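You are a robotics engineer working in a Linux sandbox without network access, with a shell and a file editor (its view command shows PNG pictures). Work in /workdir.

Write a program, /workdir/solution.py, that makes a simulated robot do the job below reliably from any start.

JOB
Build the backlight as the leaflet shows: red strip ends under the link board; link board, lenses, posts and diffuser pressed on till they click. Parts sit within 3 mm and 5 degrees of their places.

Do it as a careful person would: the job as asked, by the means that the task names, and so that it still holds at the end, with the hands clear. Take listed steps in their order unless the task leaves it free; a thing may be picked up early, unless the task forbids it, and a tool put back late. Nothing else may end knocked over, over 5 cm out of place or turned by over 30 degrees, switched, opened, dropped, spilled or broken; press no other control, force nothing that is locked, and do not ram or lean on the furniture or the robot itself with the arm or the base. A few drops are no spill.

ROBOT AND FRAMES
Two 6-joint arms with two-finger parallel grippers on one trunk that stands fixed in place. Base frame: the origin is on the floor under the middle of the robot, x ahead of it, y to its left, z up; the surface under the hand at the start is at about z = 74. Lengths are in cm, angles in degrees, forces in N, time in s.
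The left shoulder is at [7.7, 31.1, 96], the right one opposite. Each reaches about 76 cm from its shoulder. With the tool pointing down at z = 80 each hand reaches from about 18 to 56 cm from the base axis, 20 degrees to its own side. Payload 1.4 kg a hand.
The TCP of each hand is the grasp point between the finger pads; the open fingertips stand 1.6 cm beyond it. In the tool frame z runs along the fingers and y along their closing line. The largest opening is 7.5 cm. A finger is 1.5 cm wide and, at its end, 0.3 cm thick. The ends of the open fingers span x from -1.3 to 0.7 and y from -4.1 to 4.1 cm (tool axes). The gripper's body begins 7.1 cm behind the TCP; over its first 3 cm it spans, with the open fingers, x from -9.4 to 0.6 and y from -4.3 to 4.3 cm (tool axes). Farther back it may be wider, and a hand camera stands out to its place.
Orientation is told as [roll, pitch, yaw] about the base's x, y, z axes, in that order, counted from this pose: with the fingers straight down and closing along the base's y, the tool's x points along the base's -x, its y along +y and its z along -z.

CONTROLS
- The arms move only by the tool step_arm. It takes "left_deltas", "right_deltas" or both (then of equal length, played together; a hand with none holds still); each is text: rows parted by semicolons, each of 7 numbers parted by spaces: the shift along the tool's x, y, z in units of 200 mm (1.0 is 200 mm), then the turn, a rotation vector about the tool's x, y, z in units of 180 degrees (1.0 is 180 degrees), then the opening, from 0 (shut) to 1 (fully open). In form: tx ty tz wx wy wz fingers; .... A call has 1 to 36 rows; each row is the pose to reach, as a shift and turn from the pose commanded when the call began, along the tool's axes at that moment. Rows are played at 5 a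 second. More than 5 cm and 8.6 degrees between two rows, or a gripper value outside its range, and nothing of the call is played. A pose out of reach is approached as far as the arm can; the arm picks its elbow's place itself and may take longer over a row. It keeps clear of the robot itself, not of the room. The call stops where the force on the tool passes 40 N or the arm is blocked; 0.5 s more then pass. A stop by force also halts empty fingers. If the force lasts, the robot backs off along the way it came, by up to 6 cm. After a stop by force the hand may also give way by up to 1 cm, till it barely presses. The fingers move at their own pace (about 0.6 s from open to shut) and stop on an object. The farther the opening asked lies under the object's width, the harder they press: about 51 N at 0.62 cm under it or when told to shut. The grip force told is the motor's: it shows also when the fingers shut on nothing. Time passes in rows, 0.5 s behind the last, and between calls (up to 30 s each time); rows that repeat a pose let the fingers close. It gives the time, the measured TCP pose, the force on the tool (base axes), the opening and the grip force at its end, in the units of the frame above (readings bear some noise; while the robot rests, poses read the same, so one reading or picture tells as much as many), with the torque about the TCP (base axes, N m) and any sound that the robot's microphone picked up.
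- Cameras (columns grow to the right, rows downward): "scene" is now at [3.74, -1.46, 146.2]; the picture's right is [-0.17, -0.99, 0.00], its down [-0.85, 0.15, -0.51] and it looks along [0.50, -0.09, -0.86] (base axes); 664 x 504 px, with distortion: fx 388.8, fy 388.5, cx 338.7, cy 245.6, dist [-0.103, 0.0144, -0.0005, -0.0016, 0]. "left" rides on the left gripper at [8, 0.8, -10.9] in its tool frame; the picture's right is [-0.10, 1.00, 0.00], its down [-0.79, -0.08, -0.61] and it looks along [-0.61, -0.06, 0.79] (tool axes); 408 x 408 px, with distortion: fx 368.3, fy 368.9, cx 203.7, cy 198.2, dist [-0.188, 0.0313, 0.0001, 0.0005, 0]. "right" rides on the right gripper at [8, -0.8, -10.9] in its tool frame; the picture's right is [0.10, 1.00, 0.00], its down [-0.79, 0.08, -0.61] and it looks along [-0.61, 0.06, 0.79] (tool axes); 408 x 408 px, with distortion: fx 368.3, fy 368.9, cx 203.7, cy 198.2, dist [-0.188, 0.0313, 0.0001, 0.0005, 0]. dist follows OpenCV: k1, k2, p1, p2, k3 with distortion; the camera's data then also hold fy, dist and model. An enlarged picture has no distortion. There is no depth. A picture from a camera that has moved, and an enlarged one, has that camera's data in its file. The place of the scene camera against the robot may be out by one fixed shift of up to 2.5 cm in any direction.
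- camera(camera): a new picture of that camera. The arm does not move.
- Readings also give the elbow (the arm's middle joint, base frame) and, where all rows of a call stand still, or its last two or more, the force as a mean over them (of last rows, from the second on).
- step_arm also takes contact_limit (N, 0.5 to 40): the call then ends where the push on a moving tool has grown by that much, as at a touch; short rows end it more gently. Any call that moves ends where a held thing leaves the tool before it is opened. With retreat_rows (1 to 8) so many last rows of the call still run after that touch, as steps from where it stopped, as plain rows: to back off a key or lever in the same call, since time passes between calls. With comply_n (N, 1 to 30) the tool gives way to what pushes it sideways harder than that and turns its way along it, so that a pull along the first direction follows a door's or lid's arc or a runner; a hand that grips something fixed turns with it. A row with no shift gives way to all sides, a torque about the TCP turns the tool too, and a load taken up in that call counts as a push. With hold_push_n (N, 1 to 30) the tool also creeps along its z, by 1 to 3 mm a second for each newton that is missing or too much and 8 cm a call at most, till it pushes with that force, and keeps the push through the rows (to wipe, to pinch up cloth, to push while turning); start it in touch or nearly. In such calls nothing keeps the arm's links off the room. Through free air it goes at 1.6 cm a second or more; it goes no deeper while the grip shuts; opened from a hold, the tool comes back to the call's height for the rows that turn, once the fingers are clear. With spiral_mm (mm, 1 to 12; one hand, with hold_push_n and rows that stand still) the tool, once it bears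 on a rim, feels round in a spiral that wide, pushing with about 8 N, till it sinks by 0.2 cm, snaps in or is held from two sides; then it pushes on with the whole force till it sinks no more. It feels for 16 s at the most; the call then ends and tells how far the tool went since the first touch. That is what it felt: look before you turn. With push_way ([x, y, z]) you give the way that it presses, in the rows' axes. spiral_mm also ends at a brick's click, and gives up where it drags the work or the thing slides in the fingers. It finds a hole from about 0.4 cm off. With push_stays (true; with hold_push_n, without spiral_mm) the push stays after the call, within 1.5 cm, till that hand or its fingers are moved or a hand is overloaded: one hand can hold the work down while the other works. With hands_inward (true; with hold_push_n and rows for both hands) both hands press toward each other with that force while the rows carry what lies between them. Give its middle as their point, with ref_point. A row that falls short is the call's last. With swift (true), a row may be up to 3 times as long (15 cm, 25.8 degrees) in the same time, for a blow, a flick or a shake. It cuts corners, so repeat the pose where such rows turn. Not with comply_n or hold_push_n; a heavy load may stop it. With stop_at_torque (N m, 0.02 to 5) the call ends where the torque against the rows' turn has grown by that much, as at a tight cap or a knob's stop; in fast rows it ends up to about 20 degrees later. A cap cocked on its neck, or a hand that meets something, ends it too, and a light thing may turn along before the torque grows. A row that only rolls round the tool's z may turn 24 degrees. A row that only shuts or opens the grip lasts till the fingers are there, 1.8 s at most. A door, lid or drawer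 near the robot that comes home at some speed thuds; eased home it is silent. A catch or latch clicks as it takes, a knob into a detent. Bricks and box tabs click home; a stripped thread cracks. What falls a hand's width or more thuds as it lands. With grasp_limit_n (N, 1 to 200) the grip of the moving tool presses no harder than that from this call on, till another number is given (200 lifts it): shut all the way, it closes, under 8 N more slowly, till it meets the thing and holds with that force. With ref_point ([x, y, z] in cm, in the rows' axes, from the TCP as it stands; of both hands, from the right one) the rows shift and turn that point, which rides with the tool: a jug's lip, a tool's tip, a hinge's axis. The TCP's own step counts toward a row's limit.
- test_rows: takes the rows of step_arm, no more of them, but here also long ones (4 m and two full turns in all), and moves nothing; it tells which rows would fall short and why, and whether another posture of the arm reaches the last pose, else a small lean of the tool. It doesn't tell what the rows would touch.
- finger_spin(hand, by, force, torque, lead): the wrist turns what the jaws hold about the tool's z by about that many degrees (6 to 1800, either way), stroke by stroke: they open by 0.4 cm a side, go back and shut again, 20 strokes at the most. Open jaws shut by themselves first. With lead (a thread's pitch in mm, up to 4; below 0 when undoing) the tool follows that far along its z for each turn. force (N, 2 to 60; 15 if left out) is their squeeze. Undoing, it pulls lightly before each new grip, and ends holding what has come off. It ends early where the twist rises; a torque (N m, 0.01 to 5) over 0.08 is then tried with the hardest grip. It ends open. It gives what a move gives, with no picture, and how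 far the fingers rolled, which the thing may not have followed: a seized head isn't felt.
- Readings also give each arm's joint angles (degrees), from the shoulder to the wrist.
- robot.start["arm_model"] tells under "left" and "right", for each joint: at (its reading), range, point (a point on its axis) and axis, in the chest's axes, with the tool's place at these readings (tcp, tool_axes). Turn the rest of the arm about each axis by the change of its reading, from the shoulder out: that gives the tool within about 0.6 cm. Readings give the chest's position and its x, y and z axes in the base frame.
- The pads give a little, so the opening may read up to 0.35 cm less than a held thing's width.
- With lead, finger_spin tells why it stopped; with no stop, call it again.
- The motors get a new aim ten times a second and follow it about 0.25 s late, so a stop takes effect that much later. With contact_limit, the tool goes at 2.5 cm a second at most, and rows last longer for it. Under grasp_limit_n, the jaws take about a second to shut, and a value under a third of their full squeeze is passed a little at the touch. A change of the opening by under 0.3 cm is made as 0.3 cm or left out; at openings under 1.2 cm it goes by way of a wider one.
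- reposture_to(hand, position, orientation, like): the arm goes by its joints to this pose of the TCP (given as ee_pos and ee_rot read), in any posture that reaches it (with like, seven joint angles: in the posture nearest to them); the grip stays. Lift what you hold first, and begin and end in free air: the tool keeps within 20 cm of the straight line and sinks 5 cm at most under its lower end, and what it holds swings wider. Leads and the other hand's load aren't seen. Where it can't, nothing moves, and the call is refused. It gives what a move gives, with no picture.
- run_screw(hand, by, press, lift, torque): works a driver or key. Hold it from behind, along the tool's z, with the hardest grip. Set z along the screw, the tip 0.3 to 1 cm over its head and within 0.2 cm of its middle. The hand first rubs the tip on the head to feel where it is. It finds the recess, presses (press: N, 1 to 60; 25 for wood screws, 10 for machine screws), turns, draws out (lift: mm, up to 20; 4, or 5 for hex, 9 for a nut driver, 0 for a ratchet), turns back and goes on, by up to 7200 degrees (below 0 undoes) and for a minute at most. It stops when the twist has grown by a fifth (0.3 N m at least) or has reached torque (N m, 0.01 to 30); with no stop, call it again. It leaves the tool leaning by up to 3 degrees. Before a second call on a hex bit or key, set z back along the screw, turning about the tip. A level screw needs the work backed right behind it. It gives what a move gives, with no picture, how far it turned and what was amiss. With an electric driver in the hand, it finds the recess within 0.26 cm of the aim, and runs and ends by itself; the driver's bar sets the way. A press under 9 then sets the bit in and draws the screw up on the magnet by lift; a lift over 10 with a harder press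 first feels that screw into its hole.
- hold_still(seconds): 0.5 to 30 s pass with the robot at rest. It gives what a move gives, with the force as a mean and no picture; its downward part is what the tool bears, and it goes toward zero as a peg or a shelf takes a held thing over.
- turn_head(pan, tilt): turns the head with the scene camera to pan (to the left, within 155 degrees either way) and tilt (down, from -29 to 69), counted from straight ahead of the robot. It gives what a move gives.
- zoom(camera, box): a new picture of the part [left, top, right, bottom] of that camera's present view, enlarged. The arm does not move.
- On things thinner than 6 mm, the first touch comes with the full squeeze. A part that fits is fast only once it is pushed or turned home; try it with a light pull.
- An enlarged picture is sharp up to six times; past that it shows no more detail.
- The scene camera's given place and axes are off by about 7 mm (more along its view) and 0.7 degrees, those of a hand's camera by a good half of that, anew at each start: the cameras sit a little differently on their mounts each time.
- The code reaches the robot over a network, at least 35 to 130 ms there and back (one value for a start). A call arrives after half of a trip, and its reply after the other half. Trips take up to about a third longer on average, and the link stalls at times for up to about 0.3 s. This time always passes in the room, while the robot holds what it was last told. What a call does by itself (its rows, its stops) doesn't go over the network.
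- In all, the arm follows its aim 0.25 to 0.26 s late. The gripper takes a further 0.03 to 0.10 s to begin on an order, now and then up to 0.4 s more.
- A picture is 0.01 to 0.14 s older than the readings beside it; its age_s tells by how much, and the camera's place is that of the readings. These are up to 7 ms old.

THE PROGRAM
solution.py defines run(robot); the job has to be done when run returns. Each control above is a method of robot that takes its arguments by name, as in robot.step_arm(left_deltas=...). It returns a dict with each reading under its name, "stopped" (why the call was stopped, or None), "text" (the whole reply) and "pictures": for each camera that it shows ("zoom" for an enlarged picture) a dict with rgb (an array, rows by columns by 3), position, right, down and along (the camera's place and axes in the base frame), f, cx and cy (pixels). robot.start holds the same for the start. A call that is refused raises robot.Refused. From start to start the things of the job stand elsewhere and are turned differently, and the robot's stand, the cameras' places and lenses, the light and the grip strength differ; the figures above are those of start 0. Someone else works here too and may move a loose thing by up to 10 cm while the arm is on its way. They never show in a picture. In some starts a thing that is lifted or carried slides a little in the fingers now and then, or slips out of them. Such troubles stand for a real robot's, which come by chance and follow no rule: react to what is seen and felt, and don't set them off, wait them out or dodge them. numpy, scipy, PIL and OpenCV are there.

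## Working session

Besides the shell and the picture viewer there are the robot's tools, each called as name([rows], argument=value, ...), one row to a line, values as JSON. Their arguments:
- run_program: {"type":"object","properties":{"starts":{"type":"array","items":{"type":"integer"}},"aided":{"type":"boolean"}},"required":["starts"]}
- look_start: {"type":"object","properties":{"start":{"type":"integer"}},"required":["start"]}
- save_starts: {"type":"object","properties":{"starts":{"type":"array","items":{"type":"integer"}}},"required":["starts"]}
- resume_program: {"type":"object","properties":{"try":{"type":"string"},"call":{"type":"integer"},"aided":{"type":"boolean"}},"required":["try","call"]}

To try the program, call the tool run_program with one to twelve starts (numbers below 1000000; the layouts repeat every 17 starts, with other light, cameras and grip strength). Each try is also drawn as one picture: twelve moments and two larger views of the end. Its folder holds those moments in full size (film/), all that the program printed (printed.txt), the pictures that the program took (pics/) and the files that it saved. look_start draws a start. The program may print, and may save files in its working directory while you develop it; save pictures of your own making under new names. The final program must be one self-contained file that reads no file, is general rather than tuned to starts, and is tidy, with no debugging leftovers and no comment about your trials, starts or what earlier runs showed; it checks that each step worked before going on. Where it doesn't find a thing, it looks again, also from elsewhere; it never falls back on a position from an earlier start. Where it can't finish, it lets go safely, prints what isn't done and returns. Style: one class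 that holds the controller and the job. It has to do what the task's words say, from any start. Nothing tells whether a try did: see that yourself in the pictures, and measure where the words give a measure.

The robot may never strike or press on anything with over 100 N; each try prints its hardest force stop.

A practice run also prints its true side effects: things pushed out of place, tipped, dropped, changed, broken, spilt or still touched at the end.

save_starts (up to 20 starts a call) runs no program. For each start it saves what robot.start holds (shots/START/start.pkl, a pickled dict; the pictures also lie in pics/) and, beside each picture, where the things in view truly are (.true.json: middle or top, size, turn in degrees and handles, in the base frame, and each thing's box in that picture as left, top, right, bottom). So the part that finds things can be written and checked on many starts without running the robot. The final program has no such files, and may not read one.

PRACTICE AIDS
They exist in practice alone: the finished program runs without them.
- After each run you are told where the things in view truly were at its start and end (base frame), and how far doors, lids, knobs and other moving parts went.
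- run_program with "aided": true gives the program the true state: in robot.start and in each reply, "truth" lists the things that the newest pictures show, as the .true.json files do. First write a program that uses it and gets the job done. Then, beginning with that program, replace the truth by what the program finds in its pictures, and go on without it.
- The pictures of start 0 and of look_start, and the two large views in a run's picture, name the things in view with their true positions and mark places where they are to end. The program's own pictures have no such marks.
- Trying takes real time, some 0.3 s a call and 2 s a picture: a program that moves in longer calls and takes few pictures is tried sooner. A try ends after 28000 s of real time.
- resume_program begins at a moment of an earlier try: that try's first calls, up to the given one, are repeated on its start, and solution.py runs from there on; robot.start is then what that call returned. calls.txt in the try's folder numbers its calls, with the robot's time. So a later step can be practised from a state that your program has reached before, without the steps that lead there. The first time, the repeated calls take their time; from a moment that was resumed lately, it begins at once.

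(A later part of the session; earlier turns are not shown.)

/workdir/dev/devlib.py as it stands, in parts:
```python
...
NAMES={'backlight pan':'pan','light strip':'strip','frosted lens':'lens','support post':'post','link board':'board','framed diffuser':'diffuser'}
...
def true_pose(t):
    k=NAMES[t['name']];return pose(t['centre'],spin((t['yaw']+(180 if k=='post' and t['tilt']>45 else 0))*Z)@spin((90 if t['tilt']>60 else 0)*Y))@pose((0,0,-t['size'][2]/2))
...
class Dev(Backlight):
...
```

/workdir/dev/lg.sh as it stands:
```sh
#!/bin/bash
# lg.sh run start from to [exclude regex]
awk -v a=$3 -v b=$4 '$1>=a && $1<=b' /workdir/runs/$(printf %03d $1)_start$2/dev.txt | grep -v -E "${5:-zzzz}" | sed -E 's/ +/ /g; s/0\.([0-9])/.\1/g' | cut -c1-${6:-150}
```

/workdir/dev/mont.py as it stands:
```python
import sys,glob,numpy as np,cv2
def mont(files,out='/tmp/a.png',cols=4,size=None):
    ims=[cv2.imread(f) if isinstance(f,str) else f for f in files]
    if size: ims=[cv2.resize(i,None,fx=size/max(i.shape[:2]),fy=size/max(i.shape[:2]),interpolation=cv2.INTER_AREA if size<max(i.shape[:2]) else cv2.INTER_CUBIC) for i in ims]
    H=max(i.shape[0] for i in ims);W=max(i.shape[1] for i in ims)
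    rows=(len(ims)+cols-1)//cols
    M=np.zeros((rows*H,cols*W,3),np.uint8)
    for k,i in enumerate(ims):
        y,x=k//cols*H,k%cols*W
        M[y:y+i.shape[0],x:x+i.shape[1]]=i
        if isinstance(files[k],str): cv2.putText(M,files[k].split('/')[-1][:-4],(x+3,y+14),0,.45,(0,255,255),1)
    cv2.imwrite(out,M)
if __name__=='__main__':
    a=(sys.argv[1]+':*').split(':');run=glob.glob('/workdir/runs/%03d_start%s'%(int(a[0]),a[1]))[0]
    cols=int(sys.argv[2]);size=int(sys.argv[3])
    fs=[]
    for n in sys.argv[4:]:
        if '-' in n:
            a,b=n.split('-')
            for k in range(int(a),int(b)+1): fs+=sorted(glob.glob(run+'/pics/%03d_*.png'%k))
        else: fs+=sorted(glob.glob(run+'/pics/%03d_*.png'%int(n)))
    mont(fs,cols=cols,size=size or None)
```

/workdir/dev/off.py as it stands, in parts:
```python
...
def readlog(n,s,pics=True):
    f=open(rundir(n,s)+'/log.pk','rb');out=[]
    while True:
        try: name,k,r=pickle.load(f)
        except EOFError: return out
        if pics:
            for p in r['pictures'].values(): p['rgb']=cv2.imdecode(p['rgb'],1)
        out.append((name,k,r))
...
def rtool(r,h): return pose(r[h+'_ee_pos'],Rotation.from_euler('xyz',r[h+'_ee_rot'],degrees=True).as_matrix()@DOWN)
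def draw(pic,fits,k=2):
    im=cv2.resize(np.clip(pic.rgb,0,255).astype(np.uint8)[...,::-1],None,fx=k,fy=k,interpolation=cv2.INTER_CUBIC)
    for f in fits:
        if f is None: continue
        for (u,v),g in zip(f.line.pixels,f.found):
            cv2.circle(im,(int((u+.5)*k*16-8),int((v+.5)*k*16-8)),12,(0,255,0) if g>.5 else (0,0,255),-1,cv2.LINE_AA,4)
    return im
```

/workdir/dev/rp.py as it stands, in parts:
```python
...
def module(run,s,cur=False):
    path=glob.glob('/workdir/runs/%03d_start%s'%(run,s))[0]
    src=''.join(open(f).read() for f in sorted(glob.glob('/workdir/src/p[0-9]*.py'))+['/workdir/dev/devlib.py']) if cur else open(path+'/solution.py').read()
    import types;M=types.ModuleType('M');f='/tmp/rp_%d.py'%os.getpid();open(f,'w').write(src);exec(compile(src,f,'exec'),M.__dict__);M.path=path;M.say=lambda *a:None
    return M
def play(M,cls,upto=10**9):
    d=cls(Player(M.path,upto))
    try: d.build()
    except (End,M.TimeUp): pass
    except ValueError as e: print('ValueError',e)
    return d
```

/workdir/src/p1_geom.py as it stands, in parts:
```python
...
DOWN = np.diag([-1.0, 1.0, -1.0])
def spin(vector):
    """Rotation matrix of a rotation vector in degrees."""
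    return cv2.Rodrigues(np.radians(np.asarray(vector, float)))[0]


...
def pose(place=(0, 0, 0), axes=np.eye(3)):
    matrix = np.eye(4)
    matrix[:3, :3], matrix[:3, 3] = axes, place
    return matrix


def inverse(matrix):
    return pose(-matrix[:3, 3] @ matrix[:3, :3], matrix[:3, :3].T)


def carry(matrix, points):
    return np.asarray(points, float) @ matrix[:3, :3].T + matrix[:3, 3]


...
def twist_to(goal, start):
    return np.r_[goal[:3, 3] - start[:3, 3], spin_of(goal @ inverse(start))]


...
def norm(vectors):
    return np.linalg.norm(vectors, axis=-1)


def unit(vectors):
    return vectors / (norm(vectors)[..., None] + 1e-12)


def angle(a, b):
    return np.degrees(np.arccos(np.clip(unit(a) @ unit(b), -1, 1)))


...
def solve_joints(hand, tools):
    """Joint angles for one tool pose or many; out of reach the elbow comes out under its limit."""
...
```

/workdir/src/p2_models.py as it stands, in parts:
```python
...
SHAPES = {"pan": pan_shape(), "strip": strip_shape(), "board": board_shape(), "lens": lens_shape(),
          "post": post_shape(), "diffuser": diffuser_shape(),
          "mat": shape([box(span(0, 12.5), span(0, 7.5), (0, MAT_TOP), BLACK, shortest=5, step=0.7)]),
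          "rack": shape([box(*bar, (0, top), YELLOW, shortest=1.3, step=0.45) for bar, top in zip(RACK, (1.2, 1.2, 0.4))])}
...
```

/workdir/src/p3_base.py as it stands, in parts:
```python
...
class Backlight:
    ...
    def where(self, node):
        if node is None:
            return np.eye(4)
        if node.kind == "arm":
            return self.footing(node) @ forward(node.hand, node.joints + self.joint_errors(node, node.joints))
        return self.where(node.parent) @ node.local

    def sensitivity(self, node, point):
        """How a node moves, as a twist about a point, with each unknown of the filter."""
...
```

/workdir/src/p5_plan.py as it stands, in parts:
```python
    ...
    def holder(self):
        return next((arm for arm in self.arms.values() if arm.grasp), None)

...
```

```bash
cd /workdir/dev; cat > q2.py <<'E'
from off import *
import sys
rows=[]
for run,ss in ((13,(0,5,7,13,16)),(12,(0,11,14)),(11,(5,)),(10,(0,13,15))):
  for s in ss:
    L=readlog(run,s,False)
    aim={h:rtool(L[0][2],h) for h in('left','right')}
    for n,(name,k,r) in enumerate(L):
        if name=='step_arm':
            h='left' if 'left_deltas' in k else 'right'
            R=[np.array(x.split(),float) for x in k[h+'_deltas'].split(';')]
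            a0=aim[h];aim[h]=a0@pose(R[-1][:3]*20,spin(R[-1][3:6]*180))
            t=rtool(r,h);tp=rtool([x for x in L[:n] if h+'_ee_pos' in x[2]][-1][2],h)
            lag=twist_to(aim[h],tp if r['stopped'] else t)
            if norm(lag[:3])>4.2 and (not r['stopped'] or 'block' in r['stopped']): rows.append((norm(lag[:3]),norm(lag[3:]),run,s,n,len(R),np.round(r[h+'_ft_force'][2]),r.get(h+'_mean force',[0]*3)[2],'STOP' if r['stopped'] else '',np.round(solve_joints(h,aim[h])-solve_joints(h,tp if r['stopped'] else t),1)))
            if r['stopped']: aim[h]=t
        elif name=='reposture_to':
            aim[k['hand']]=pose(k['position'],Rotation.from_euler('xyz',k['orientation'],degrees=True).as_matrix()@DOWN)
for r in sorted(rows,key=lambda r:-r[0]): print('%.1f %.1f'%r[:2],*r[2:])
E
python3 q2.py
```

```text
30.3 116.3 13 5 641 30 -1.0 0  [ -8.7  20.6  57.  -67.  -17.3 105. ]
26.0 110.2 13 5 636 19 -1.0 0  [ -8.3  14.9  51.1 -56.5 -16.9  99.5]
18.1 68.0 13 5 639 12 0.0 0  [ -0.8  15.6  32.  -45.4 -13.6  65.6]
17.2 66.4 13 5 638 36 -1.0 0  [ -5.9   8.1  32.5 -31.5  -9.   58.9]
15.7 25.3 13 0 171 8 6.0 24.74 STOP [-0.   9.7  4.8 10.6  3.1  0.2]
14.8 21.7 13 7 492 8 0.0 18.19 STOP [ 0.   7.8  3.8 10.1 -1.5  0.1]
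12.0 20.2 10 0 111 7 34.0 34.13  [ 0.1  8.6  5.4  6.2 -0.3  0.1]
10.7 17.0 13 0 170 8 16.0 17.13  [-0.1  6.5  3.2  7.1  2.   0.2]
10.3 16.5 13 16 123 12 0.0 0  [ -8.2  12.5 -25.1   0.7   0.7   3.6]
10.1 16.7 13 13 123 7 29.0 28.63  [0.1 8.  4.3 4.3 0.9 0.1]
10.1 36.0 13 5 646 18 0.0 0  [  3.5  10.6  16.9 -27.7  -7.9  38.6]
10.1 35.9 13 5 647 18 1.0 0  [  3.4  11.   16.5 -27.6  -7.9  38.4]
10.1 35.9 13 5 648 4 1.0 0.37  [  3.3  11.   16.5 -27.7  -7.9  38.4]
10.0 35.9 13 5 649 4 1.0 0.45  [  3.3  10.8  16.5 -27.6  -7.9  38.4]
10.0 35.9 13 5 644 25 0.0 0  [  3.2  10.7  16.6 -27.6  -7.7  38.3]
9.9 36.1 13 5 645 18 0.0 0  [  3.3  10.8  16.2 -27.4  -7.9  38.6]
9.7 12.8 13 7 136 7 24.0 24.19  [-0.   8.4  3.9  0.5  0.8  0.1]
9.7 16.0 13 7 332 7 16.0 16.39  [0.1 5.5 3.2 7.3 0.2 0.1]
9.5 14.0 13 7 386 7 17.0 17.17  [-0.   6.4  3.3  4.3 -0.2  0.2]
9.1 9.2 13 7 686 6 33.0 33.33  [ -0.    7.2   4.9 -21.2   1.1  -0.4]
9.1 15.3 10 0 110 7 27.0 25.85  [-0.   6.2  4.   5.1 -0.2  0. ]
9.0 13.5 10 13 96 7 30.0 29.4  [ 0.1  8.3  4.1  1.2  0.7 -0.3]
8.8 12.6 13 7 491 9 11.0 10.66  [ 0.1  4.6  2.1  5.9 -1.   0.2]
8.8 6.5 10 15 102 7 30.0 29.93  [ 0.   9.2  3.7 -6.5  0.7 -0.1]
8.7 34.3 13 5 643 36 -1.0 0  [ -2.7   2.9  17.2 -13.9  -2.7  31. ]
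8.7 14.2 13 7 303 7 17.0 17.3  [ 0.   5.6  2.8  5.6 -2.6 -0. ]
8.7 10.5 13 5 135 6 29.0 29.52  [ 0.1  8.7  3.9 -2.3  2.2  0. ]
8.5 14.0 13 13 122 7 23.0 23.69  [-0.1  6.9  3.4  3.7  0.6 -0.1]
8.3 11.6 13 7 706 6 34.0 33.77  [  0.    7.7   4.3 -10.3  11.5   0.8]
8.0 6.9 13 5 444 7 22.0 22.68  [-0.1  7.7  3.5 -4.5  1.4 -0.4]
7.8 12.2 10 13 162 7 30.0 29.13  [ 0.   7.2  3.9  1.1  0.1 -0. ]
7.6 6.9 13 7 685 6 29.0 28.77  [ -0.    6.3   4.3 -17.4   0.9  -0.4]
7.4 10.8 13 7 249 7 17.0 16.23  [-0.   5.8  2.5  2.4 -1.1 -0. ]
7.4 8.9 13 5 134 7 25.0 24.51  [ 0.1  7.2  3.5 -1.9  1.9  0. ]
7.3 10.1 13 7 705 6 30.0 30.06  [ 0.1  6.5  4.4 -8.7  9.8  0.7]
7.1 10.8 10 13 95 6 23.0 22.4  [-0.   6.3  3.3  1.1  0.6 -0.2]
7.1 4.8 10 15 135 6 30.0 29.61  [-0.1  8.2  3.5 -6.9 -0.1 -0.1]
7.0 11.8 10 0 109 7 20.0 20.29  [ 0.1  4.8  2.9  4.  -0.1  0. ]
7.0 24.0 13 5 651 19 -0.0 0  [ 0.4  0.4 14.3 -7.4 -0.5 23.6]
6.9 3.9 13 7 571 6 33.0 33.01  [  0.2   7.5   5.  -10.    2.9   0.7]
6.9 9.1 13 7 135 7 17.0 16.6  [-0.1  6.   2.7  0.5  0.6  0.1]
6.9 11.1 10 15 168 6 29.0 28.39  [ 0.   6.4  3.9  0.7 -1.1 -0.1]
6.7 5.3 10 15 101 6 24.0 23.02  [-0.   6.9  3.  -4.7  0.6  0.1]
6.7 11.1 13 13 293 7 16.0 15.18  [ 0.1  4.9  2.5  3.  -3.5 -0.1]
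6.6 10.3 13 0 169 8 10.0 9.6  [0.1 3.9 2.2 4.1 1.3 0.3]
6.5 4.3 10 0 78 6 31.0 31.4  [ 0.1  7.5  3.7 -6.9 -0.3 -0. ]
6.3 8.2 13 7 476 2 7.0 0  [0.2 2.6 3.6 1.9 0.9 0.2]
6.2 4.3 13 7 570 6 29.0 29.54  [ 0.2  7.   4.1 -7.7  2.5  0.5]
6.2 9.8 10 13 161 6 24.0 23.64  [0.1 5.8 3.  1.  0.2 0. ]
6.2 10.1 10 13 195 6 30.0 29.48  [-0.   6.4  3.5 -1.5 -5.7  0. ]
6.1 5.1 10 0 144 6 31.0 32.08  [ 0.1  7.2  3.7 -6.4  2.4  0.1]
6.1 10.0 13 13 121 7 16.0 16.35  [0.  4.8 2.4 2.8 0.4 0. ]
6.0 4.1 10 13 129 6 30.0 30.12  [-0.   7.5  3.3 -6.7 -0.5  0. ]
6.0 9.8 13 7 331 8 9.0 9.26  [0.1 3.4 1.9 4.4 0.  0.1]
5.9 8.1 13 7 704 6 25.0 23.84  [ 0.1  5.2  3.7 -6.6  7.7  0.5]
5.9 8.5 13 7 385 8 9.0 9.44  [ 0.   3.8  2.2  2.5 -0.1  0. ]
5.9 4.9 13 7 684 6 22.0 22.75  [  0.1   4.8   3.7 -13.3   1.   -0.1]
5.5 9.0 10 15 167 6 22.0 22.07  [ 0.   5.2  3.1  0.7 -0.9 -0. ]
5.5 5.0 13 5 443 7 16.0 16.57  [-0.1  5.6  1.9 -2.6  1.  -0.3]
5.5 8.3 13 7 475 6 5.0 0  [-0.1  1.6  3.6  2.9  0.3  0.5]
5.4 4.0 10 15 134 6 22.0 22.15  [ 0.   6.2  2.7 -4.9 -0.1 -0.1]
5.4 8.6 13 7 302 8 10.0 9.18  [ 0.1  3.5  1.6  3.4 -1.5  0.1]
5.3 8.0 10 13 94 6 16.0 15.53  [-0.1  4.7  2.5  0.8  0.4 -0.1]
5.2 4.0 13 5 582 6 1.0 0  [ 0.6  7.4  4.2 -8.  -1.9  0.3]
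5.2 3.9 10 0 77 6 26.0 25.08  [-0.   5.9  3.  -5.  -0.3 -0.1]
5.2 1.8 13 5 457 8 2.0 0  [ -0.7  15.7   3.8 -18.2   0.9  -0.1]
5.2 6.3 13 5 133 6 17.0 16.49  [-0.1  5.1  2.3 -1.2  1.2 -0. ]
5.2 1.6 13 5 454 7 1.0 0  [ -0.5  15.1   4.1 -18.1   0.8  -0. ]
5.1 1.7 13 5 459 4 0.0 0.54  [ -0.6  15.4   3.7 -17.9   0.9  -0.1]
5.1 4.0 13 5 559 6 0.0 0  [-0.3  6.4  4.4 -6.8 -0.1 -0.7]
5.1 1.5 13 5 456 8 1.0 0  [ -0.3  15.2   4.  -18.2   1.   -0.1]
5.1 1.5 13 5 458 4 0.0 0.68  [ -0.6  15.4   3.9 -18.4   0.9  -0.1]
5.1 3.7 13 5 540 6 1.0 0  [-0.2  7.4  5.  -8.7 -0.9 -0.5]
5.1 9.6 13 0 320 8 12.0 10.82  [0.2 2.7 1.3 5.6 0.4 0.2]
5.1 3.8 13 5 594 11 1.0 0  [-0.5  6.1  6.  -8.4 -0.3 -0.5]
5.1 3.7 13 5 558 6 1.0 0  [-0.5  6.3  4.4 -7.  -0.  -0.9]
5.0 3.6 13 5 497 6 1.0 0  [ -0.7  10.5   4.9 -12.   -1.3  -0.6]
5.0 1.5 13 5 455 8 1.0 0  [ -0.5  15.2   3.8 -18.    0.7   0.1]
5.0 4.1 13 5 554 7 1.0 0  [-0.4  6.3  4.5 -6.8 -0.6 -0.9]
5.0 3.8 13 5 603 6 1.0 0  [-0.5  7.8  4.6 -8.6 -0.4 -0.6]
5.0 3.5 13 5 602 6 1.0 0  [-0.4  7.4  5.  -8.9 -0.6 -0.5]
5.0 3.8 13 5 581 6 0.0 0  [ 0.8  7.   4.2 -7.7 -1.8  0.4]
5.0 4.0 13 5 560 6 1.0 0  [-0.5  6.2  4.4 -6.7 -0.2 -0.9]
5.0 3.7 13 5 600 6 1.0 0  [-0.3  7.6  4.7 -8.7 -0.8 -0.6]
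5.0 3.9 13 5 519 6 1.0 0  [ 0.2  7.4  4.3 -8.2 -1.4 -0. ]
5.0 8.0 10 13 194 6 24.0 23.47  [ 0.   5.1  2.9 -1.1 -4.2  0. ]
5.0 3.7 13 7 569 6 23.0 22.93  [ 0.3  5.3  3.7 -6.1  2.1  0.4]
5.0 4.0 13 5 556 6 0.0 0  [-0.4  6.5  4.2 -6.7 -0.  -0.9]
5.0 3.9 13 5 552 9 0.0 0  [-0.3  4.7  6.3 -7.2 -0.6 -0.7]
5.0 3.6 13 5 535 6 0.0 0  [-0.1  7.   5.2 -8.8 -1.1 -0.6]
5.0 3.6 13 5 475 6 1.0 0  [ -0.6  10.4   4.8 -11.7  -1.2  -0.6]
5.0 3.7 13 5 561 6 0.0 0  [-0.5  6.1  4.6 -7.  -0.6 -0.7]
5.0 4.0 13 5 579 6 0.0 0  [ 0.7  7.1  3.9 -7.5 -1.9  0.2]
5.0 3.6 13 5 583 4 0.0 0.76  [ 0.6  6.9  4.2 -7.9 -1.8  0.4]
5.0 3.7 13 5 601 6 0.0 0  [-0.4  7.5  4.7 -8.6 -0.7 -0.6]
5.0 4.0 13 5 623 6 1.0 0  [ 0.9  5.9  4.7 -8.9 -2.2  2.1]
5.0 3.6 13 5 584 4 0.0 0.44  [ 0.6  6.9  4.2 -7.9 -1.8  0.2]
4.9 3.8 13 5 533 7 0.0 0  [ 0.1  6.8  5.1 -8.3 -1.1 -0.5]
4.9 3.4 13 5 496 6 1.0 0  [ -0.6  10.4   4.9 -12.   -1.1  -0.5]
4.9 3.9 13 5 538 6 1.0 0  [-0.1  7.6  4.4 -8.3 -1.  -0.4]
4.9 4.1 13 5 621 6 0.0 0  [ 0.8  6.1  4.6 -9.1 -2.4  2.4]
4.9 3.8 13 5 575 7 0.0 0  [ 0.8  6.7  4.5 -7.8 -1.7 -0.1]
4.9 3.8 13 5 518 6 0.0 0  [ 0.3  7.1  4.4 -8.  -1.3 -0. ]
4.9 3.5 13 5 605 4 0.0 0.2  [-0.6  7.5  4.6 -8.7 -0.4 -0.7]
4.9 3.6 13 5 562 4 0.0 0.54  [-0.6  6.   4.4 -6.9 -0.6 -0.8]
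4.9 4.1 13 5 624 6 0.0 0  [ 1.1  6.1  4.2 -8.8 -2.2  2.3]
4.9 3.5 13 5 604 4 0.0 0.39  [-0.6  7.4  4.7 -8.7 -0.4 -0.7]
4.9 3.7 13 5 541 4 0.0 0.45  [-0.3  7.4  4.5 -8.4 -1.  -0.4]
4.9 3.6 13 5 563 4 -0.0 0.44  [-0.6  6.   4.4 -6.9 -0.6 -0.8]
4.9 3.7 13 5 493 6 0.0 0  [ -0.3   9.8   4.8 -11.   -0.9  -0.3]
4.9 3.7 13 5 580 6 -1.0 0  [ 0.7  6.7  4.1 -7.6 -1.9  0.3]
4.9 3.7 13 5 514 6 1.0 0  [ 0.4  6.7  4.8 -8.3 -1.4 -0.5]
4.9 3.9 13 5 531 13 1.0 0  [-0.2  5.4  6.1 -7.8 -1.1 -1. ]
4.9 3.8 13 5 598 6 0.0 0  [-0.3  7.6  4.4 -8.3 -0.7 -0.5]
4.9 4.0 13 5 619 6 0.0 0  [ 1.1  6.   4.3 -8.6 -2.3  2. ]
4.9 3.5 13 5 495 6 0.0 0  [ -0.7  10.2   4.7 -11.7  -1.2  -0.6]
4.9 3.9 10 15 100 6 15.0 15.87  [-0.1  4.9  2.5 -3.5  0.5  0. ]
4.9 3.8 13 5 517 6 0.0 0  [ 0.4  7.   4.4 -7.8 -1.3 -0.1]
4.9 3.6 13 5 476 6 1.0 0  [ -0.7  10.2   4.6 -11.4  -1.1  -0.6]
4.9 3.6 13 5 542 4 0.0 0.37  [-0.3  7.3  4.6 -8.4 -1.  -0.5]
4.9 4.3 10 0 143 6 24.0 24.94  [ 0.1  5.6  3.1 -4.8  1.8 -0. ]
4.8 4.0 13 5 539 6 1.0 0  [-0.2  7.6  4.1 -7.9 -0.9 -0.5]
4.8 4.0 13 5 625 4 0.0 0.58  [ 1.1  6.   4.3 -8.8 -2.3  2.4]
4.8 3.8 13 5 516 6 1.0 0  [ 0.3  6.8  4.5 -7.9 -1.4 -0.4]
4.8 3.9 13 5 622 6 0.0 0  [ 1.   5.7  4.5 -8.4 -2.1  2. ]
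4.8 3.9 13 5 626 4 1.0 0.44  [ 1.1  6.   4.3 -9.  -2.2  2.5]
4.8 3.9 13 5 537 6 1.0 0  [-0.1  7.4  4.4 -8.  -1.1 -0.4]
4.8 3.5 13 5 472 6 0.0 0  [ -1.    9.7   4.9 -11.3  -1.6  -0.8]
4.8 3.8 13 5 596 7 0.0 0  [-0.5  7.2  4.7 -8.2 -0.9 -0.6]
4.8 3.6 13 5 477 6 0.0 0  [ -0.7  10.1   4.5 -11.2  -1.2  -0.6]
4.8 5.1 13 7 477 3 6.0 0  [ 0.4  2.4  2.8  0.1  1.  -0.6]
4.8 3.6 13 5 478 4 -0.0 0.38  [ -0.7  10.1   4.5 -11.1  -1.2  -0.6]
4.8 3.6 13 5 479 4 2.0 0.17  [ -0.7  10.1   4.4 -11.1  -1.2  -0.6]
4.8 3.5 13 5 474 6 0.0 0  [ -0.6  10.3   4.5 -11.5  -1.2  -0.7]
4.8 4.1 13 5 617 7 -0.0 0  [ 0.9  5.5  4.7 -8.4 -2.5  1.8]
4.8 3.5 13 5 468 14 1.0 0  [-0.4  7.2  5.9 -9.6 -0.6 -0.1]
4.8 4.2 13 5 512 7 1.0 0  [ 0.3  6.7  4.5 -7.5 -1.5 -0.8]
4.8 3.9 13 5 577 6 0.0 0  [ 0.6  6.8  3.9 -7.2 -1.8 -0. ]
4.8 3.2 13 5 498 6 1.0 0  [ -0.5  10.2   4.7 -11.9  -1.1  -0.5]
4.8 3.5 13 5 489 14 1.0 0  [-0.3  7.3  5.8 -9.6 -0.6  0. ]
4.8 3.8 13 5 615 17 1.0 0  [ 1.2  5.2  4.8 -8.  -2.3  1.2]
4.8 3.5 10 13 128 6 23.0 22.84  [-0.   5.7  2.7 -5.  -0.4  0.1]
4.8 3.4 13 5 491 7 0.0 0  [ -0.3   9.1   5.1 -10.9  -1.1  -0. ]
4.7 3.3 13 5 520 4 -0.0 0.19  [ 0.2  6.9  4.3 -8.2 -1.4 -0.1]
4.7 3.5 13 5 470 7 -0.0 0  [ -0.8   9.4   4.8 -10.9  -1.4  -0.6]
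4.7 3.4 13 5 499 4 -0.0 0.29  [ -0.6  10.2   4.4 -11.3  -1.1  -0.5]
4.7 3.4 13 5 500 4 2.0 0.12  [ -0.6  10.2   4.4 -11.4  -1.1  -0.5]
4.7 1.8 13 5 452 6 1.0 0  [ -0.7  13.6   3.6 -15.8   0.5   0. ]
4.7 3.3 13 5 521 4 0.0 0.21  [ 0.1  6.9  4.2 -8.1 -1.4 -0. ]
4.7 7.5 10 13 160 6 17.0 17.28  [-0.   4.3  2.2  1.   0.  -0.1]
4.6 3.7 13 5 510 13 -0.0 0  [-0.   5.6  5.5 -7.7 -0.9 -1.1]
4.6 6.6 13 7 248 7 9.0 8.75  [-0.   3.6  1.6  1.4 -0.6 -0. ]
4.6 6.6 13 5 351 7 9.0 9.64  [-0.1  3.7  1.4  1.5  0.7 -0.1]
4.6 3.7 13 5 573 13 0.0 0  [ 0.6  5.9  4.9 -7.7 -0.8 -0.8]
4.5 7.5 10 0 108 6 12.0 12.77  [-0.   3.1  1.9  2.6 -0.1  0. ]
4.4 5.9 13 7 164 7 9.0 9.5  [-0.   3.4  1.8  0.7 -0.  -0.1]
4.4 5.9 13 7 359 7 10.0 9.16  [-0.1  3.6  1.7  0.6 -0.2  0.1]
4.3 5.7 13 7 134 7 10.0 10.41  [-0.   3.8  1.5  0.4  0.4 -0. ]
```

```bash
cd /workdir/dev; cat > q3.py <<'E'
from off import *
import sys,collections
C=collections.Counter()
for run,ss in ((13,(0,5,7,13,16)),):
  for s in ss:
    L=readlog(run,s,False)
    for n,(name,k,r) in enumerate(L):
        if name=='step_arm':
            for l in r['text'].split('\n'):
                key=l.split(':')[0]
                if key not in L[0][2]['text'] and 'mean force' not in key:
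                    C[key[:60]]+=1
                    if C[key[:60]]<3: print(s,n,l[:400])
print(C)
L=readlog(13,5,False)
for n in range(447,459):
    name,k,r=L[n]
    if name=='step_arm': print(n,r['left_ee_pos'],r['left_ee_rot'],r['left_joint angles'],r['left_ft_force'],r['time_s'],len(k.get('left_deltas','').split(';')),[x for x in r if x not in L[0][2]])
E
python3 q3.py; bash lg.sh 13 5 447 480
```

```text
0 2 right joints allow a turn about the tool's z of: [130.0, -120.0]
0 9 left joints allow a turn about the tool's z of: [50.0, -180.0]
0 11 left joints allow a turn about the tool's z of: [180.0, -50.0]
0 16 right joints allow a turn about the tool's z of: [70.0, -170.0]
0 171 stops so far: 1
0 171 stopped in row 8 (left hand): the arm was blocked; the commanded pose is now the measured one
0 172 stops so far: 1
0 214 heard: snap
0 241 heard: snap
0 280 stopped in row 13 (right hand): the held thing left the tool; the commanded pose is now the measured one
0 335 stopped in row 6 (left hand): the held thing left the tool; the commanded pose is now the measured one
5 448 left hand out of reach, approached as far as the arm can: row 15 (row 15: the arm would meet the robot's body; short by 0.4 cm and 0.0 degrees)
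5 450 left hand out of reach, approached as far as the arm can: row 2 (row 2: the arm would meet the robot's body; short by 0.8 cm and 0.0 degrees)
7 492 stopped in row 8 (left hand): the arm was blocked (hand on something outside); the commanded pose is now the measured one
Counter({"right joints allow a turn about the tool's z of": 1123, "left joints allow a turn about the tool's z of": 700, 'stops so far': 519, 'heard': 37, 'left hand out of reach, approached as far as the arm can': 12, 'stopped in row 8 (left hand)': 2, 'stopped in row 13 (right hand)': 1, 'stopped in row 6 (left hand)': 1})
447 [38.14, -3.1, 81.13] [-2.0, -0.9, -33.8] [44.2, 60.6, 0.0, 51.8, 66.4, 88.2, 10.4] [0.7, -1.1, -1.0] 579.6 6 ["left joints allow a turn about the tool's z of"]
448 [30.2, 34.78, 80.26] [-0.8, -29.3, 25.6] [-8.8, -3.8, 0.0, 156.1, -0.8, 97.4, 14.7] [-0.3, -0.2, 0.3] 584.1 16 ['left hand out of reach, approached as far as the arm can', "left joints allow a turn about the tool's z of"]
450 [30.2, 34.79, 80.26] [-0.8, -29.3, 25.7] [-8.8, -3.8, 0.0, 156.1, -0.8, 97.4, 14.8] [-0.5, -0.6, -0.6] 585.3 6 ['left hand out of reach, approached as far as the arm can', "left joints allow a turn about the tool's z of"]
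452 [30.61, 34.82, 80.5] [-1.6, -30.1, 26.1] [-9.1, -4.1, 0.0, 155.9, -1.3, 96.9, 14.8] [-0.9, -1.5, 0.6] 586.9 6 ['left hand out of reach, approached as far as the arm can', "left joints allow a turn about the tool's z of"]
454 [30.6, 34.99, 80.38] [-1.5, -29.8, 26.2] [-9.5, -3.4, 0.0, 155.7, -1.4, 96.8, 14.6] [-0.1, 0.3, 0.9] 588.9 7 ['left hand out of reach, approached as far as the arm can', "left joints allow a turn about the tool's z of"]
455 [30.42, 34.93, 80.26] [-1.5, -29.6, 26.4] [-9.4, -3.5, 0.0, 156.1, -1.5, 96.8, 14.8] [0.4, 0.0, 0.6] 591.1 8 ["left joints allow a turn about the tool's z of"]
456 [30.43, 34.95, 80.3] [-1.6, -29.5, 26.3] [-9.6, -3.5, 0.0, 155.9, -1.3, 96.7, 14.6] [-0.3, -0.4, 0.9] 593.3 8 ["left joints allow a turn about the tool's z of"]
457 [30.42, 34.81, 80.39] [-1.7, -29.7, 26.2] [-9.3, -3.9, 0.0, 156.1, -1.2, 96.6, 14.7] [-0.4, -0.4, 1.5] 595.5 8 ["left joints allow a turn about the tool's z of"]
458 [30.36, 34.84, 80.3] [-1.6, -29.4, 26.3] [-9.4, -3.7, 0.0, 156.1, -1.2, 96.6, 14.7] [-0.1, -0.5, 0.4] 597.1 4 ['left_mean force', 'right_mean force', "left joints allow a turn about the tool's z of"]
447 580 ==== SEAT 12 post
447 580 pick post left [31.54 35.56 74.65] 2.61 22.09 1.30 [-1.22 .16 1.00] 3.00 False
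457 596 at grasp [-.07 .22 -4.68 .28 .26 .46]
457 596 target err [-.20 .10 .09] tilt 90/90
458 597 width .00 [2.32 .29 4.06 -.54 .13 -.22]
458 597 NOTE the fingers missed the post
467 604 SURVEY moved False {}
467 604 pick post left [31.55 35.56 74.65] 8.61 28.09 1.30 [-1.22 .17 1.01] 3.00 False
477 622 at grasp [-1.86 -.24 -3.75 -.72 2.43 -.14]
477 622 target err [-.21 .08 .11] tilt 90/90
478 624 width .00 [3.53 .53 2.19 -.17 2.52 .25]
478 624 NOTE the fingers missed the post
```

```bash
cd /workdir/dev; cat land.py; cat > q4.py <<'E'
from rp import *
import sys
for s in sys.argv[2].split(','):
    M=module(int(sys.argv[1]),s);globals().update({k:v for k,v in vars(M).items() if not k.startswith('__')})
    out=[]
    class D(M.Dev):
        def log(s,*a):
            if a[0]=='down': s.rec('down')
            if a[0]=='seen down': s.rec('seen')
        def line_up(s,arm,place):
            M.Dev.line_up(s,arm,place);s.pl=place;s.rec('hover')
        def rec(s,tag):
            arm=s.holder();th=arm.grasp.thing
            T=[t for t in s.robot.truth if NAMES.get(t['name'])==th.kind];P=[t for t in s.robot.truth if 'pan' in t['name']]
            if P: s.tp=true_pose(P[0])
            if tag=='down' or not T: return
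            c=SHAPES[th.kind].corners;B=s.tp@inverse(s.where(s.pan));m=carry(B@s.where(th),(c.min(0)+c.max(0))/2)
            t=min(T,key=lambda t:norm(m-t['centre']));e=m-t['centre'];cam=B@s.where(arm.camera);los=unit(m-cam[:3,3]);right=cam[:3,0];down=np.cross(los,right)
            goal=carry(B@s.pl(0),(c.min(0)+c.max(0))/2);d=np.array(t['centre'])-goal;out_=unit(los*(1,1,0))
            rows=s.sensitivity(th,m)-s.sensitivity(s.pan,m);C=rows@s.covariance@rows.T
            print(s_,s.robot.n,th.kind,arm.hand[0],tag,'lean %2.0f los %2.0f'%(angle(s.where(arm)[:3,2],-Z),angle(los,-Z)),'err los %.2f (sd %.2f) r %.2f d %.2f'%(e@los,np.sqrt(los@C[:3,:3]@los),e@right,e@down),'| true off out %.2f side %.2f z %.2f tilt %d'%(d@out_,d@np.cross(Z,out_),d[2],t['tilt']))
    s_=s;play(M,D)
E
(python3 q4.py 13 7,0 > /tmp/q4a.txt 2>&1 & python3 q4.py 13 13,5 > /tmp/q4b.txt 2>&1; wait); cat /tmp/q4a.txt /tmp/q4b.txt | grep -v strip | sed -E 's/0\.([0-9])/.\1/g'
```

```text
import sys,re,glob,numpy as np
V=lambda l:np.array([float(x) for x in l[l.index('[')+1:l.index(']')].split()])
f=lambda v:' '.join('%5.2f'%x for x in v)
for a in sys.argv[1:]:
    r,ss=a.split(':')
    for s in ss.split(','):
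        L=open(glob.glob('/workdir/runs/%03d_start%s/dev.txt'%(int(r),s))[0]).read().split('\n');nm=0
        for i,l in enumerate(L):
            w=l.split()
            if len(w)<3: continue
            if w[2]=='====': kind=w[5]
            if w[2]=='pick': hand=w[4][0]
            if w[2]=='miss': m=V(l);nm+=1
            if w[2]=='down': dn=V(l)
            if w[2]=='true' and 'err' in l: tr=V(l)
            if w[2]=='seen':
                nx=[x.split()[2:4] for x in L[i+1:i+8] if len(x.split())>3]
                res='beside' if nx[0][0]=='NOTE' else ' '.join(x[1] for x in nx if x[0]=='push')
                print(s,w[0],kind[0],hand,nm,'hover',f(-m[:3]),'| down',f(dn[:3]),'| seen',f(V(l)[:5]),'|',res);nm=0
7 131 board l hover lean 11 los 46 err los -.23 (sd .04) r -.01 d .05 | true off out .08 side .03 z .36 tilt 0
7 133 board l seen lean 11 los 47 err los -.20 (sd .04) r .06 d .01 | true off out .07 side -.07 z .16 tilt 1
7 161 lens r hover lean 12 los 45 err los -.05 (sd .07) r -.08 d .04 | true off out .05 side .07 z .91 tilt 1
7 163 lens r seen lean 12 los 45 err los -.04 (sd .07) r -.08 d .02 | true off out .05 side .07 z .12 tilt 1
7 188 lens r hover lean  6 los 40 err los -.10 (sd .07) r -.04 d -.02 | true off out .11 side .08 z .81 tilt 1
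7 190 lens r seen lean  7 los 40 err los -.03 (sd .07) r -.10 d .04 | true off out .24 side .15 z .21 tilt 0
7 210 lens r hover lean  7 los 40 err los -.34 (sd .07) r -.05 d .54 | true off out .14 side .02 z .42 tilt 1
7 212 lens r seen lean  8 los 41 err los .08 (sd .07) r .01 d .00 | true off out .56 side .01 z .31 tilt 1
7 245 lens r hover lean 18 los 52 err los -.04 (sd .07) r -.09 d .07 | true off out -.04 side .10 z .42 tilt 0
7 247 lens r seen lean 19 los 52 err los -.03 (sd .07) r -.05 d .01 | true off out .06 side .13 z .11 tilt 0
7 275 lens r hover lean 31 los 63 err los -.22 (sd .06) r .02 d .11 | true off out .09 side -.01 z .61 tilt 2
7 277 lens r seen lean 31 los 64 err los -.21 (sd .06) r .02 d .05 | true off out .41 side -.00 z .31 tilt 1
7 287 lens r hover lean 32 los 65 err los -.05 (sd .09) r -.02 d .03 | true off out .01 side .02 z .51 tilt 0
7 289 lens r seen lean 33 los 65 err los -.07 (sd .08) r -.00 d .02 | true off out .28 side -.13 z .31 tilt 0
7 299 lens r hover lean 31 los 64 err los -.25 (sd .10) r .04 d .09 | true off out .10 side -.06 z .61 tilt 1
7 301 lens r seen lean 32 los 64 err los -.25 (sd .09) r .03 d .08 | true off out .10 side -.06 z .12 tilt 1
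7 328 lens r hover lean 35 los 68 err los -.11 (sd .07) r -.05 d .07 | true off out .12 side .10 z .51 tilt 2
7 330 lens r seen lean 35 los 68 err los -.05 (sd .07) r .01 d .06 | true off out .09 side .00 z .11 tilt 2
7 356 lens l hover lean 12 los 47 err los .01 (sd .07) r .06 d -.02 | true off out .02 side -.05 z .51 tilt 1
7 358 lens l seen lean 13 los 48 err los .06 (sd .07) r .01 d .02 | true off out .09 side .02 z .11 tilt 1
7 382 lens l hover lean 24 los 58 err los .04 (sd .07) r -.04 d .09 | true off out -.07 side .03 z .61 tilt 1
7 384 lens l seen lean 24 los 58 err los .01 (sd .07) r -.04 d .04 | true off out .07 side .04 z .11 tilt 1
7 408 lens l hover lean 31 los 65 err los -.04 (sd .07) r .06 d .01 | true off out .09 side -.08 z .61 tilt 1
7 410 lens l seen lean 31 los 65 err los -.03 (sd .07) r .03 d .01 | true off out .28 side .04 z .31 tilt 1
7 429 lens l hover lean 30 los 64 err los -.04 (sd .07) r .00 d .05 | true off out .13 side -.06 z .71 tilt 1
7 431 lens l seen lean 31 los 65 err los -.07 (sd .07) r -.05 d -.01 | true off out .35 side -.05 z .31 tilt 1
7 459 lens r hover lean  0 los 34 err los .01 (sd .07) r -.02 d .01 | true off out -.03 side -.00 z .81 tilt 0
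7 461 lens r seen lean  0 los 34 err los .05 (sd .07) r -.04 d .05 | true off out -.03 side -.00 z .11 tilt 0
7 488 lens l hover lean 44 los 78 err los -.03 (sd .09) r .05 d .09 | true off out .06 side -.09 z .41 tilt 4
7 490 lens l seen lean 44 los 78 err los -.04 (sd .09) r -.05 d .10 | true off out .13 side -.02 z .11 tilt 3
7 506 lens l hover lean 38 los 72 err los -.20 (sd .09) r .05 d .04 | true off out .19 side -.08 z .62 tilt 4
7 508 lens l seen lean 39 los 73 err los -.24 (sd .08) r .07 d .07 | true off out .51 side -.07 z .11 tilt 4
7 552 lens r hover lean  3 los 35 err los .10 (sd .06) r -.09 d .05 | true off out -.10 side .10 z .91 tilt 1
7 554 lens r seen lean  3 los 35 err los .07 (sd .06) r -.04 d .03 | true off out .22 side .07 z .01 tilt 1
7 564 lens r hover lean  3 los 35 err los .06 (sd .06) r -.10 d .11 | true off out -.15 side .13 z .81 tilt 1
7 566 lens r seen lean  3 los 35 err los .05 (sd .06) r -.10 d .09 | true off out -.15 side .13 z -.09 tilt 1
7 613 lens r hover lean 40 los 72 err los -.04 (sd .08) r -.08 d .03 | true off out 1.36 side -.90 z 1.72 tilt 7
7 615 lens r seen lean 44 los 77 err los -.15 (sd .09) r -.12 d .09 | true off out 3.41 side -1.93 z 1.51 tilt 7
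7 634 lens r hover lean 45 los 78 err los -.20 (sd .07) r -.06 d .06 | true off out 1.01 side -.68 z 1.62 tilt 5
7 636 lens r seen lean 49 los 81 err los -.17 (sd .07) r -.10 d .14 | true off out 1.96 side -1.42 z 1.42 tilt 6
7 679 lens r hover lean 11 los 20 err los .16 (sd .06) r -.02 d .32 | true off out -.36 side .00 z .51 tilt 2
7 681 lens r seen lean 12 los 20 err los -.05 (sd .06) r -.06 d .02 | true off out -.23 side .05 z .21 tilt 2
7 699 lens r hover lean 11 los 20 err los -.07 (sd .06) r .06 d .05 | true off out -.04 side -.13 z .61 tilt 1
7 701 lens r seen lean 11 los 20 err los -.03 (sd .06) r .03 d .08 | true off out -.14 side .07 z -.09 tilt 1
7 741 lens r hover lean 18 los 51 err los -.07 (sd .06) r -.06 d .04 | true off out .07 side .06 z .62 tilt 1
7 743 lens r seen lean 18 los 51 err los .01 (sd .06) r -.05 d .01 | true off out .36 side .17 z .01 tilt 0
0 166 board l hover lean 36 los 72 err los .04 (sd .06) r -.09 d .03 | true off out -.02 side .13 z .66 tilt 0
0 168 board l seen lean 36 los 72 err los .03 (sd .06) r -.09 d -.02 | true off out .08 side .14 z .16 tilt 0
0 210 board r hover lean  1 los 31 err los -.05 (sd .03) r .11 d .05 | true off out -.08 side -.07 z .46 tilt 1
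0 212 board r seen lean  1 los 32 err los .04 (sd .03) r .13 d .00 | true off out .02 side -.08 z .16 tilt 1
0 238 lens r hover lean  0 los 33 err los .05 (sd .06) r -.00 d .04 | true off out -.08 side .02 z .61 tilt 0
0 240 lens r seen lean  0 los 33 err los .03 (sd .06) r .02 d -.01 | true off out -.08 side .02 z .11 tilt 0
0 263 lens r hover lean 25 los 54 err los -.10 (sd .07) r -.00 d .04 | true off out .01 side -.04 z .62 tilt 1
0 265 lens r seen lean 25 los 55 err los -.12 (sd .07) r -.02 d -.01 | true off out .23 side .00 z .21 tilt 2
0 317 lens r hover lean 38 los 68 err los -.10 (sd .07) r -.04 d .07 | true off out .05 side .03 z .71 tilt 1
0 319 lens r seen lean 38 los 68 err los -.09 (sd .07) r -.03 d .05 | true off out .05 side .03 z .12 tilt 0
13 117 board r hover lean 18 los 52 err los -.25 (sd .04) r -.03 d .02 | true off out .14 side -.02 z .66 tilt 0
13 119 board r seen lean 18 los 51 err los -.16 (sd .04) r -.11 d .01 | true off out .06 side .10 z .16 tilt 0
13 142 lens r hover lean  0 los 34 err los -.12 (sd .07) r .00 d -.06 | true off out .08 side -.05 z .71 tilt 1
13 144 lens r seen lean  0 los 35 err los -.02 (sd .07) r -.01 d -.00 | true off out .08 side -.05 z .12 tilt 0
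13 168 lens r hover lean 18 los 51 err los -.01 (sd .07) r .03 d -.03 | true off out -.06 side -.03 z .72 tilt 1
13 170 lens r seen lean 18 los 52 err los .05 (sd .07) r .01 d .04 | true off out -.06 side -.03 z .12 tilt 1
13 190 lens r hover lean 24 los 57 err los -.06 (sd .07) r .03 d .05 | true off out .01 side -.02 z .71 tilt 2
13 192 lens r seen lean 24 los 57 err los -.08 (sd .07) r .04 d .04 | true off out .10 side -.03 z .11 tilt 1
13 221 lens r hover lean 24 los 58 err los -.04 (sd .07) r .00 d .00 | true off out .07 side -.01 z .61 tilt 1
13 223 lens r seen lean 24 los 58 err los -.11 (sd .07) r .04 d .01 | true off out .16 side -.04 z .12 tilt 1
13 248 lens r hover lean 29 los 63 err los -.36 (sd .09) r -.03 d .10 | true off out .29 side -.02 z .42 tilt 3
13 250 lens r seen lean 30 los 63 err los -.34 (sd .08) r .03 d .09 | true off out .69 side -.10 z .22 tilt 2
13 266 lens r hover lean 30 los 63 err los -.30 (sd .07) r -.03 d .06 | true off out .31 side .04 z .51 tilt 3
13 268 lens r seen lean 30 los 64 err los -.32 (sd .07) r -.04 d -.01 | true off out .62 side .12 z .31 tilt 3
13 279 lens r hover lean 30 los 64 err los -.24 (sd .09) r -.05 d .08 | true off out .15 side .11 z .51 tilt 2
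13 281 lens r seen lean 31 los 65 err los -.18 (sd .08) r -.01 d .03 | true off out .37 side -.12 z .31 tilt 1
13 289 lens r hover lean 30 los 64 err los -.28 (sd .08) r .03 d .06 | true off out .25 side -.03 z .61 tilt 2
13 291 lens r seen lean 30 los 64 err los -.27 (sd .07) r -.00 d .03 | true off out .30 side .06 z .22 tilt 2
13 336 lens r hover lean  1 los 34 err los -.15 (sd .07) r .04 d .01 | true off out .04 side -.03 z .61 tilt 1
13 338 lens r seen lean  1 los 35 err los .02 (sd .07) r .02 d .03 | true off out .24 side -.07 z .31 tilt 0
13 346 lens r hover lean  0 los 34 err los -.00 (sd .07) r -.02 d -.01 | true off out .05 side -.01 z .72 tilt 1
13 348 lens r seen lean  0 los 34 err los .00 (sd .07) r -.01 d .00 | true off out .05 side -.01 z .11 tilt 1
13 396 lens r hover lean  1 los 34 err los -.06 (sd .07) r .07 d .09 | true off out -.12 side -.07 z .51 tilt 1
13 398 lens r seen lean  0 los 34 err los .05 (sd .07) r .06 d .11 | true off out -.12 side -.07 z .12 tilt 1
5 129 board l hover lean  6 los 41 err los -.16 (sd .04) r .06 d .02 | true off out .12 side -.12 z .36 tilt 0
5 131 board l seen lean  6 los 41 err los -.08 (sd .04) r .10 d .05 | true off out .02 side -.13 z .16 tilt 0
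5 155 lens r hover lean  5 los 37 err los -.11 (sd .07) r .03 d -.02 | true off out .07 side -.05 z .81 tilt 1
5 157 lens r seen lean  5 los 37 err los -.06 (sd .07) r .11 d -.03 | true off out .01 side -.13 z .11 tilt 1
5 189 lens r hover lean  2 los 34 err los -.06 (sd .07) r .02 d -.06 | true off out .20 side -.04 z .41 tilt 1
5 191 lens r seen lean  1 los 33 err los -.01 (sd .07) r -.01 d -.03 | true off out -.01 side .02 z .12 tilt 1
5 215 lens r hover lean 12 los 43 err los -.14 (sd .07) r -.00 d -.03 | true off out .15 side -.08 z .51 tilt 1
5 217 lens r seen lean 12 los 43 err los -.08 (sd .07) r .02 d .09 | true off out -.08 side -.08 z .11 tilt 1
5 250 lens r hover lean 19 los 50 err los .05 (sd .07) r -.02 d .05 | true off out -.05 side .01 z .81 tilt 1
5 252 lens r seen lean 19 los 50 err los .06 (sd .07) r -.02 d .11 | true off out -.05 side .01 z .11 tilt 0
5 275 lens l hover lean  0 los 35 err los .01 (sd .07) r -.01 d -.01 | true off out .04 side -.02 z .81 tilt 0
5 277 lens l seen lean  1 los 35 err los -.05 (sd .07) r -.02 d -.01 | true off out -.04 side .04 z .11 tilt 1
5 299 lens l hover lean  6 los 41 err los .08 (sd .07) r .06 d .01 | true off out -.04 side -.10 z .81 tilt 1
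5 301 lens l seen lean  7 los 42 err los .10 (sd .07) r .02 d .04 | true off out .24 side -.11 z .31 tilt 0
5 309 lens l hover lean  6 los 41 err los -.05 (sd .07) r .04 d -.03 | true off out .08 side -.08 z .91 tilt 1
5 311 lens l seen lean  6 los 41 err los -.03 (sd .06) r .03 d -.02 | true off out .08 side -.08 z .11 tilt 1
5 338 lens l hover lean 18 los 52 err los -.05 (sd .07) r .06 d .09 | true off out .04 side -.04 z .61 tilt 1
5 340 lens l seen lean 18 los 52 err los -.01 (sd .07) r .07 d .06 | true off out .27 side -.03 z .31 tilt 1
5 348 lens l hover lean 18 los 52 err los -.10 (sd .07) r .04 d .13 | true off out -.04 side -.03 z .61 tilt 1
5 350 lens l seen lean 18 los 52 err los -.12 (sd .07) r .04 d .06 | true off out -.04 side -.03 z .11 tilt 1
5 377 lens r hover lean 24 los 55 err los .08 (sd .07) r -.03 d .02 | true off out -.14 side .00 z .51 tilt 1
5 379 lens r seen lean 25 los 55 err los .09 (sd .07) r -.05 d .04 | true off out .08 side -.01 z .11 tilt 1
5 439 post l hover lean  2 los 35 err los -.70 (sd .23) r -.03 d .42 | true off out .30 side .14 z .13 tilt 13
5 441 post l seen lean  2 los 35 err los 1.00 (sd .18) r -.03 d -.62 | true off out .02 side .14 z .83 tilt 5
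```

```bash
cd /workdir/dev; cat > q5.py <<'E'
"""q5.py run start call,call : overlays of fits at these pictures"""
from rp import *
import sys
run,st,ns=int(sys.argv[1]),sys.argv[2],[int(x) for x in sys.argv[3].split(',')]
M=module(run,st);globals().update({k:v for k,v in vars(M).items() if not k.startswith('__')})
from off import draw
ims=[];keep={}
class D(M.Dev):
    def compare(s,pic,node,*a,**k):
        f=M.Dev.compare(s,pic,node,*a,**k)
        if s.robot.n in ns: keep.setdefault(s.robot.n,(pic,{}))[1].setdefault(node.number,f)
        return f
play(M,D,max(ns)+1)
for n in ns:
    pic,fs=keep[n];ims.append(draw(pic,list(fs.values()),2)[...,::-1].copy());print(n,[(f.node.kind,round(f.share,2),f.count) for f in fs.values() if f])
mont(ims,cols=2,size=760)
E
python3 q5.py 13 13 233,248,266,221
```

```text
233 [('mat', np.float64(1.0), 13), ('lens', np.float64(1.0), 48), ('lens', np.float64(0.8), 44), ('lens', np.float64(0.87), 43)]
248 [('lens', np.float64(0.93), 34), ('pan', np.float64(0.79), 50), ('strip', np.float64(0.94), 66), ('board', np.float64(0.91), 35)]
266 [('lens', np.float64(0.96), 33), ('pan', np.float64(0.82), 53), ('strip', np.float64(0.83), 70), ('board', np.float64(0.96), 55)]
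221 [('lens', np.float64(1.0), 37), ('pan', np.float64(0.92), 78), ('strip', np.float64(0.96), 47), ('strip', np.float64(1.0), 24), ('lens', np.float64(0.92), 9)]
```

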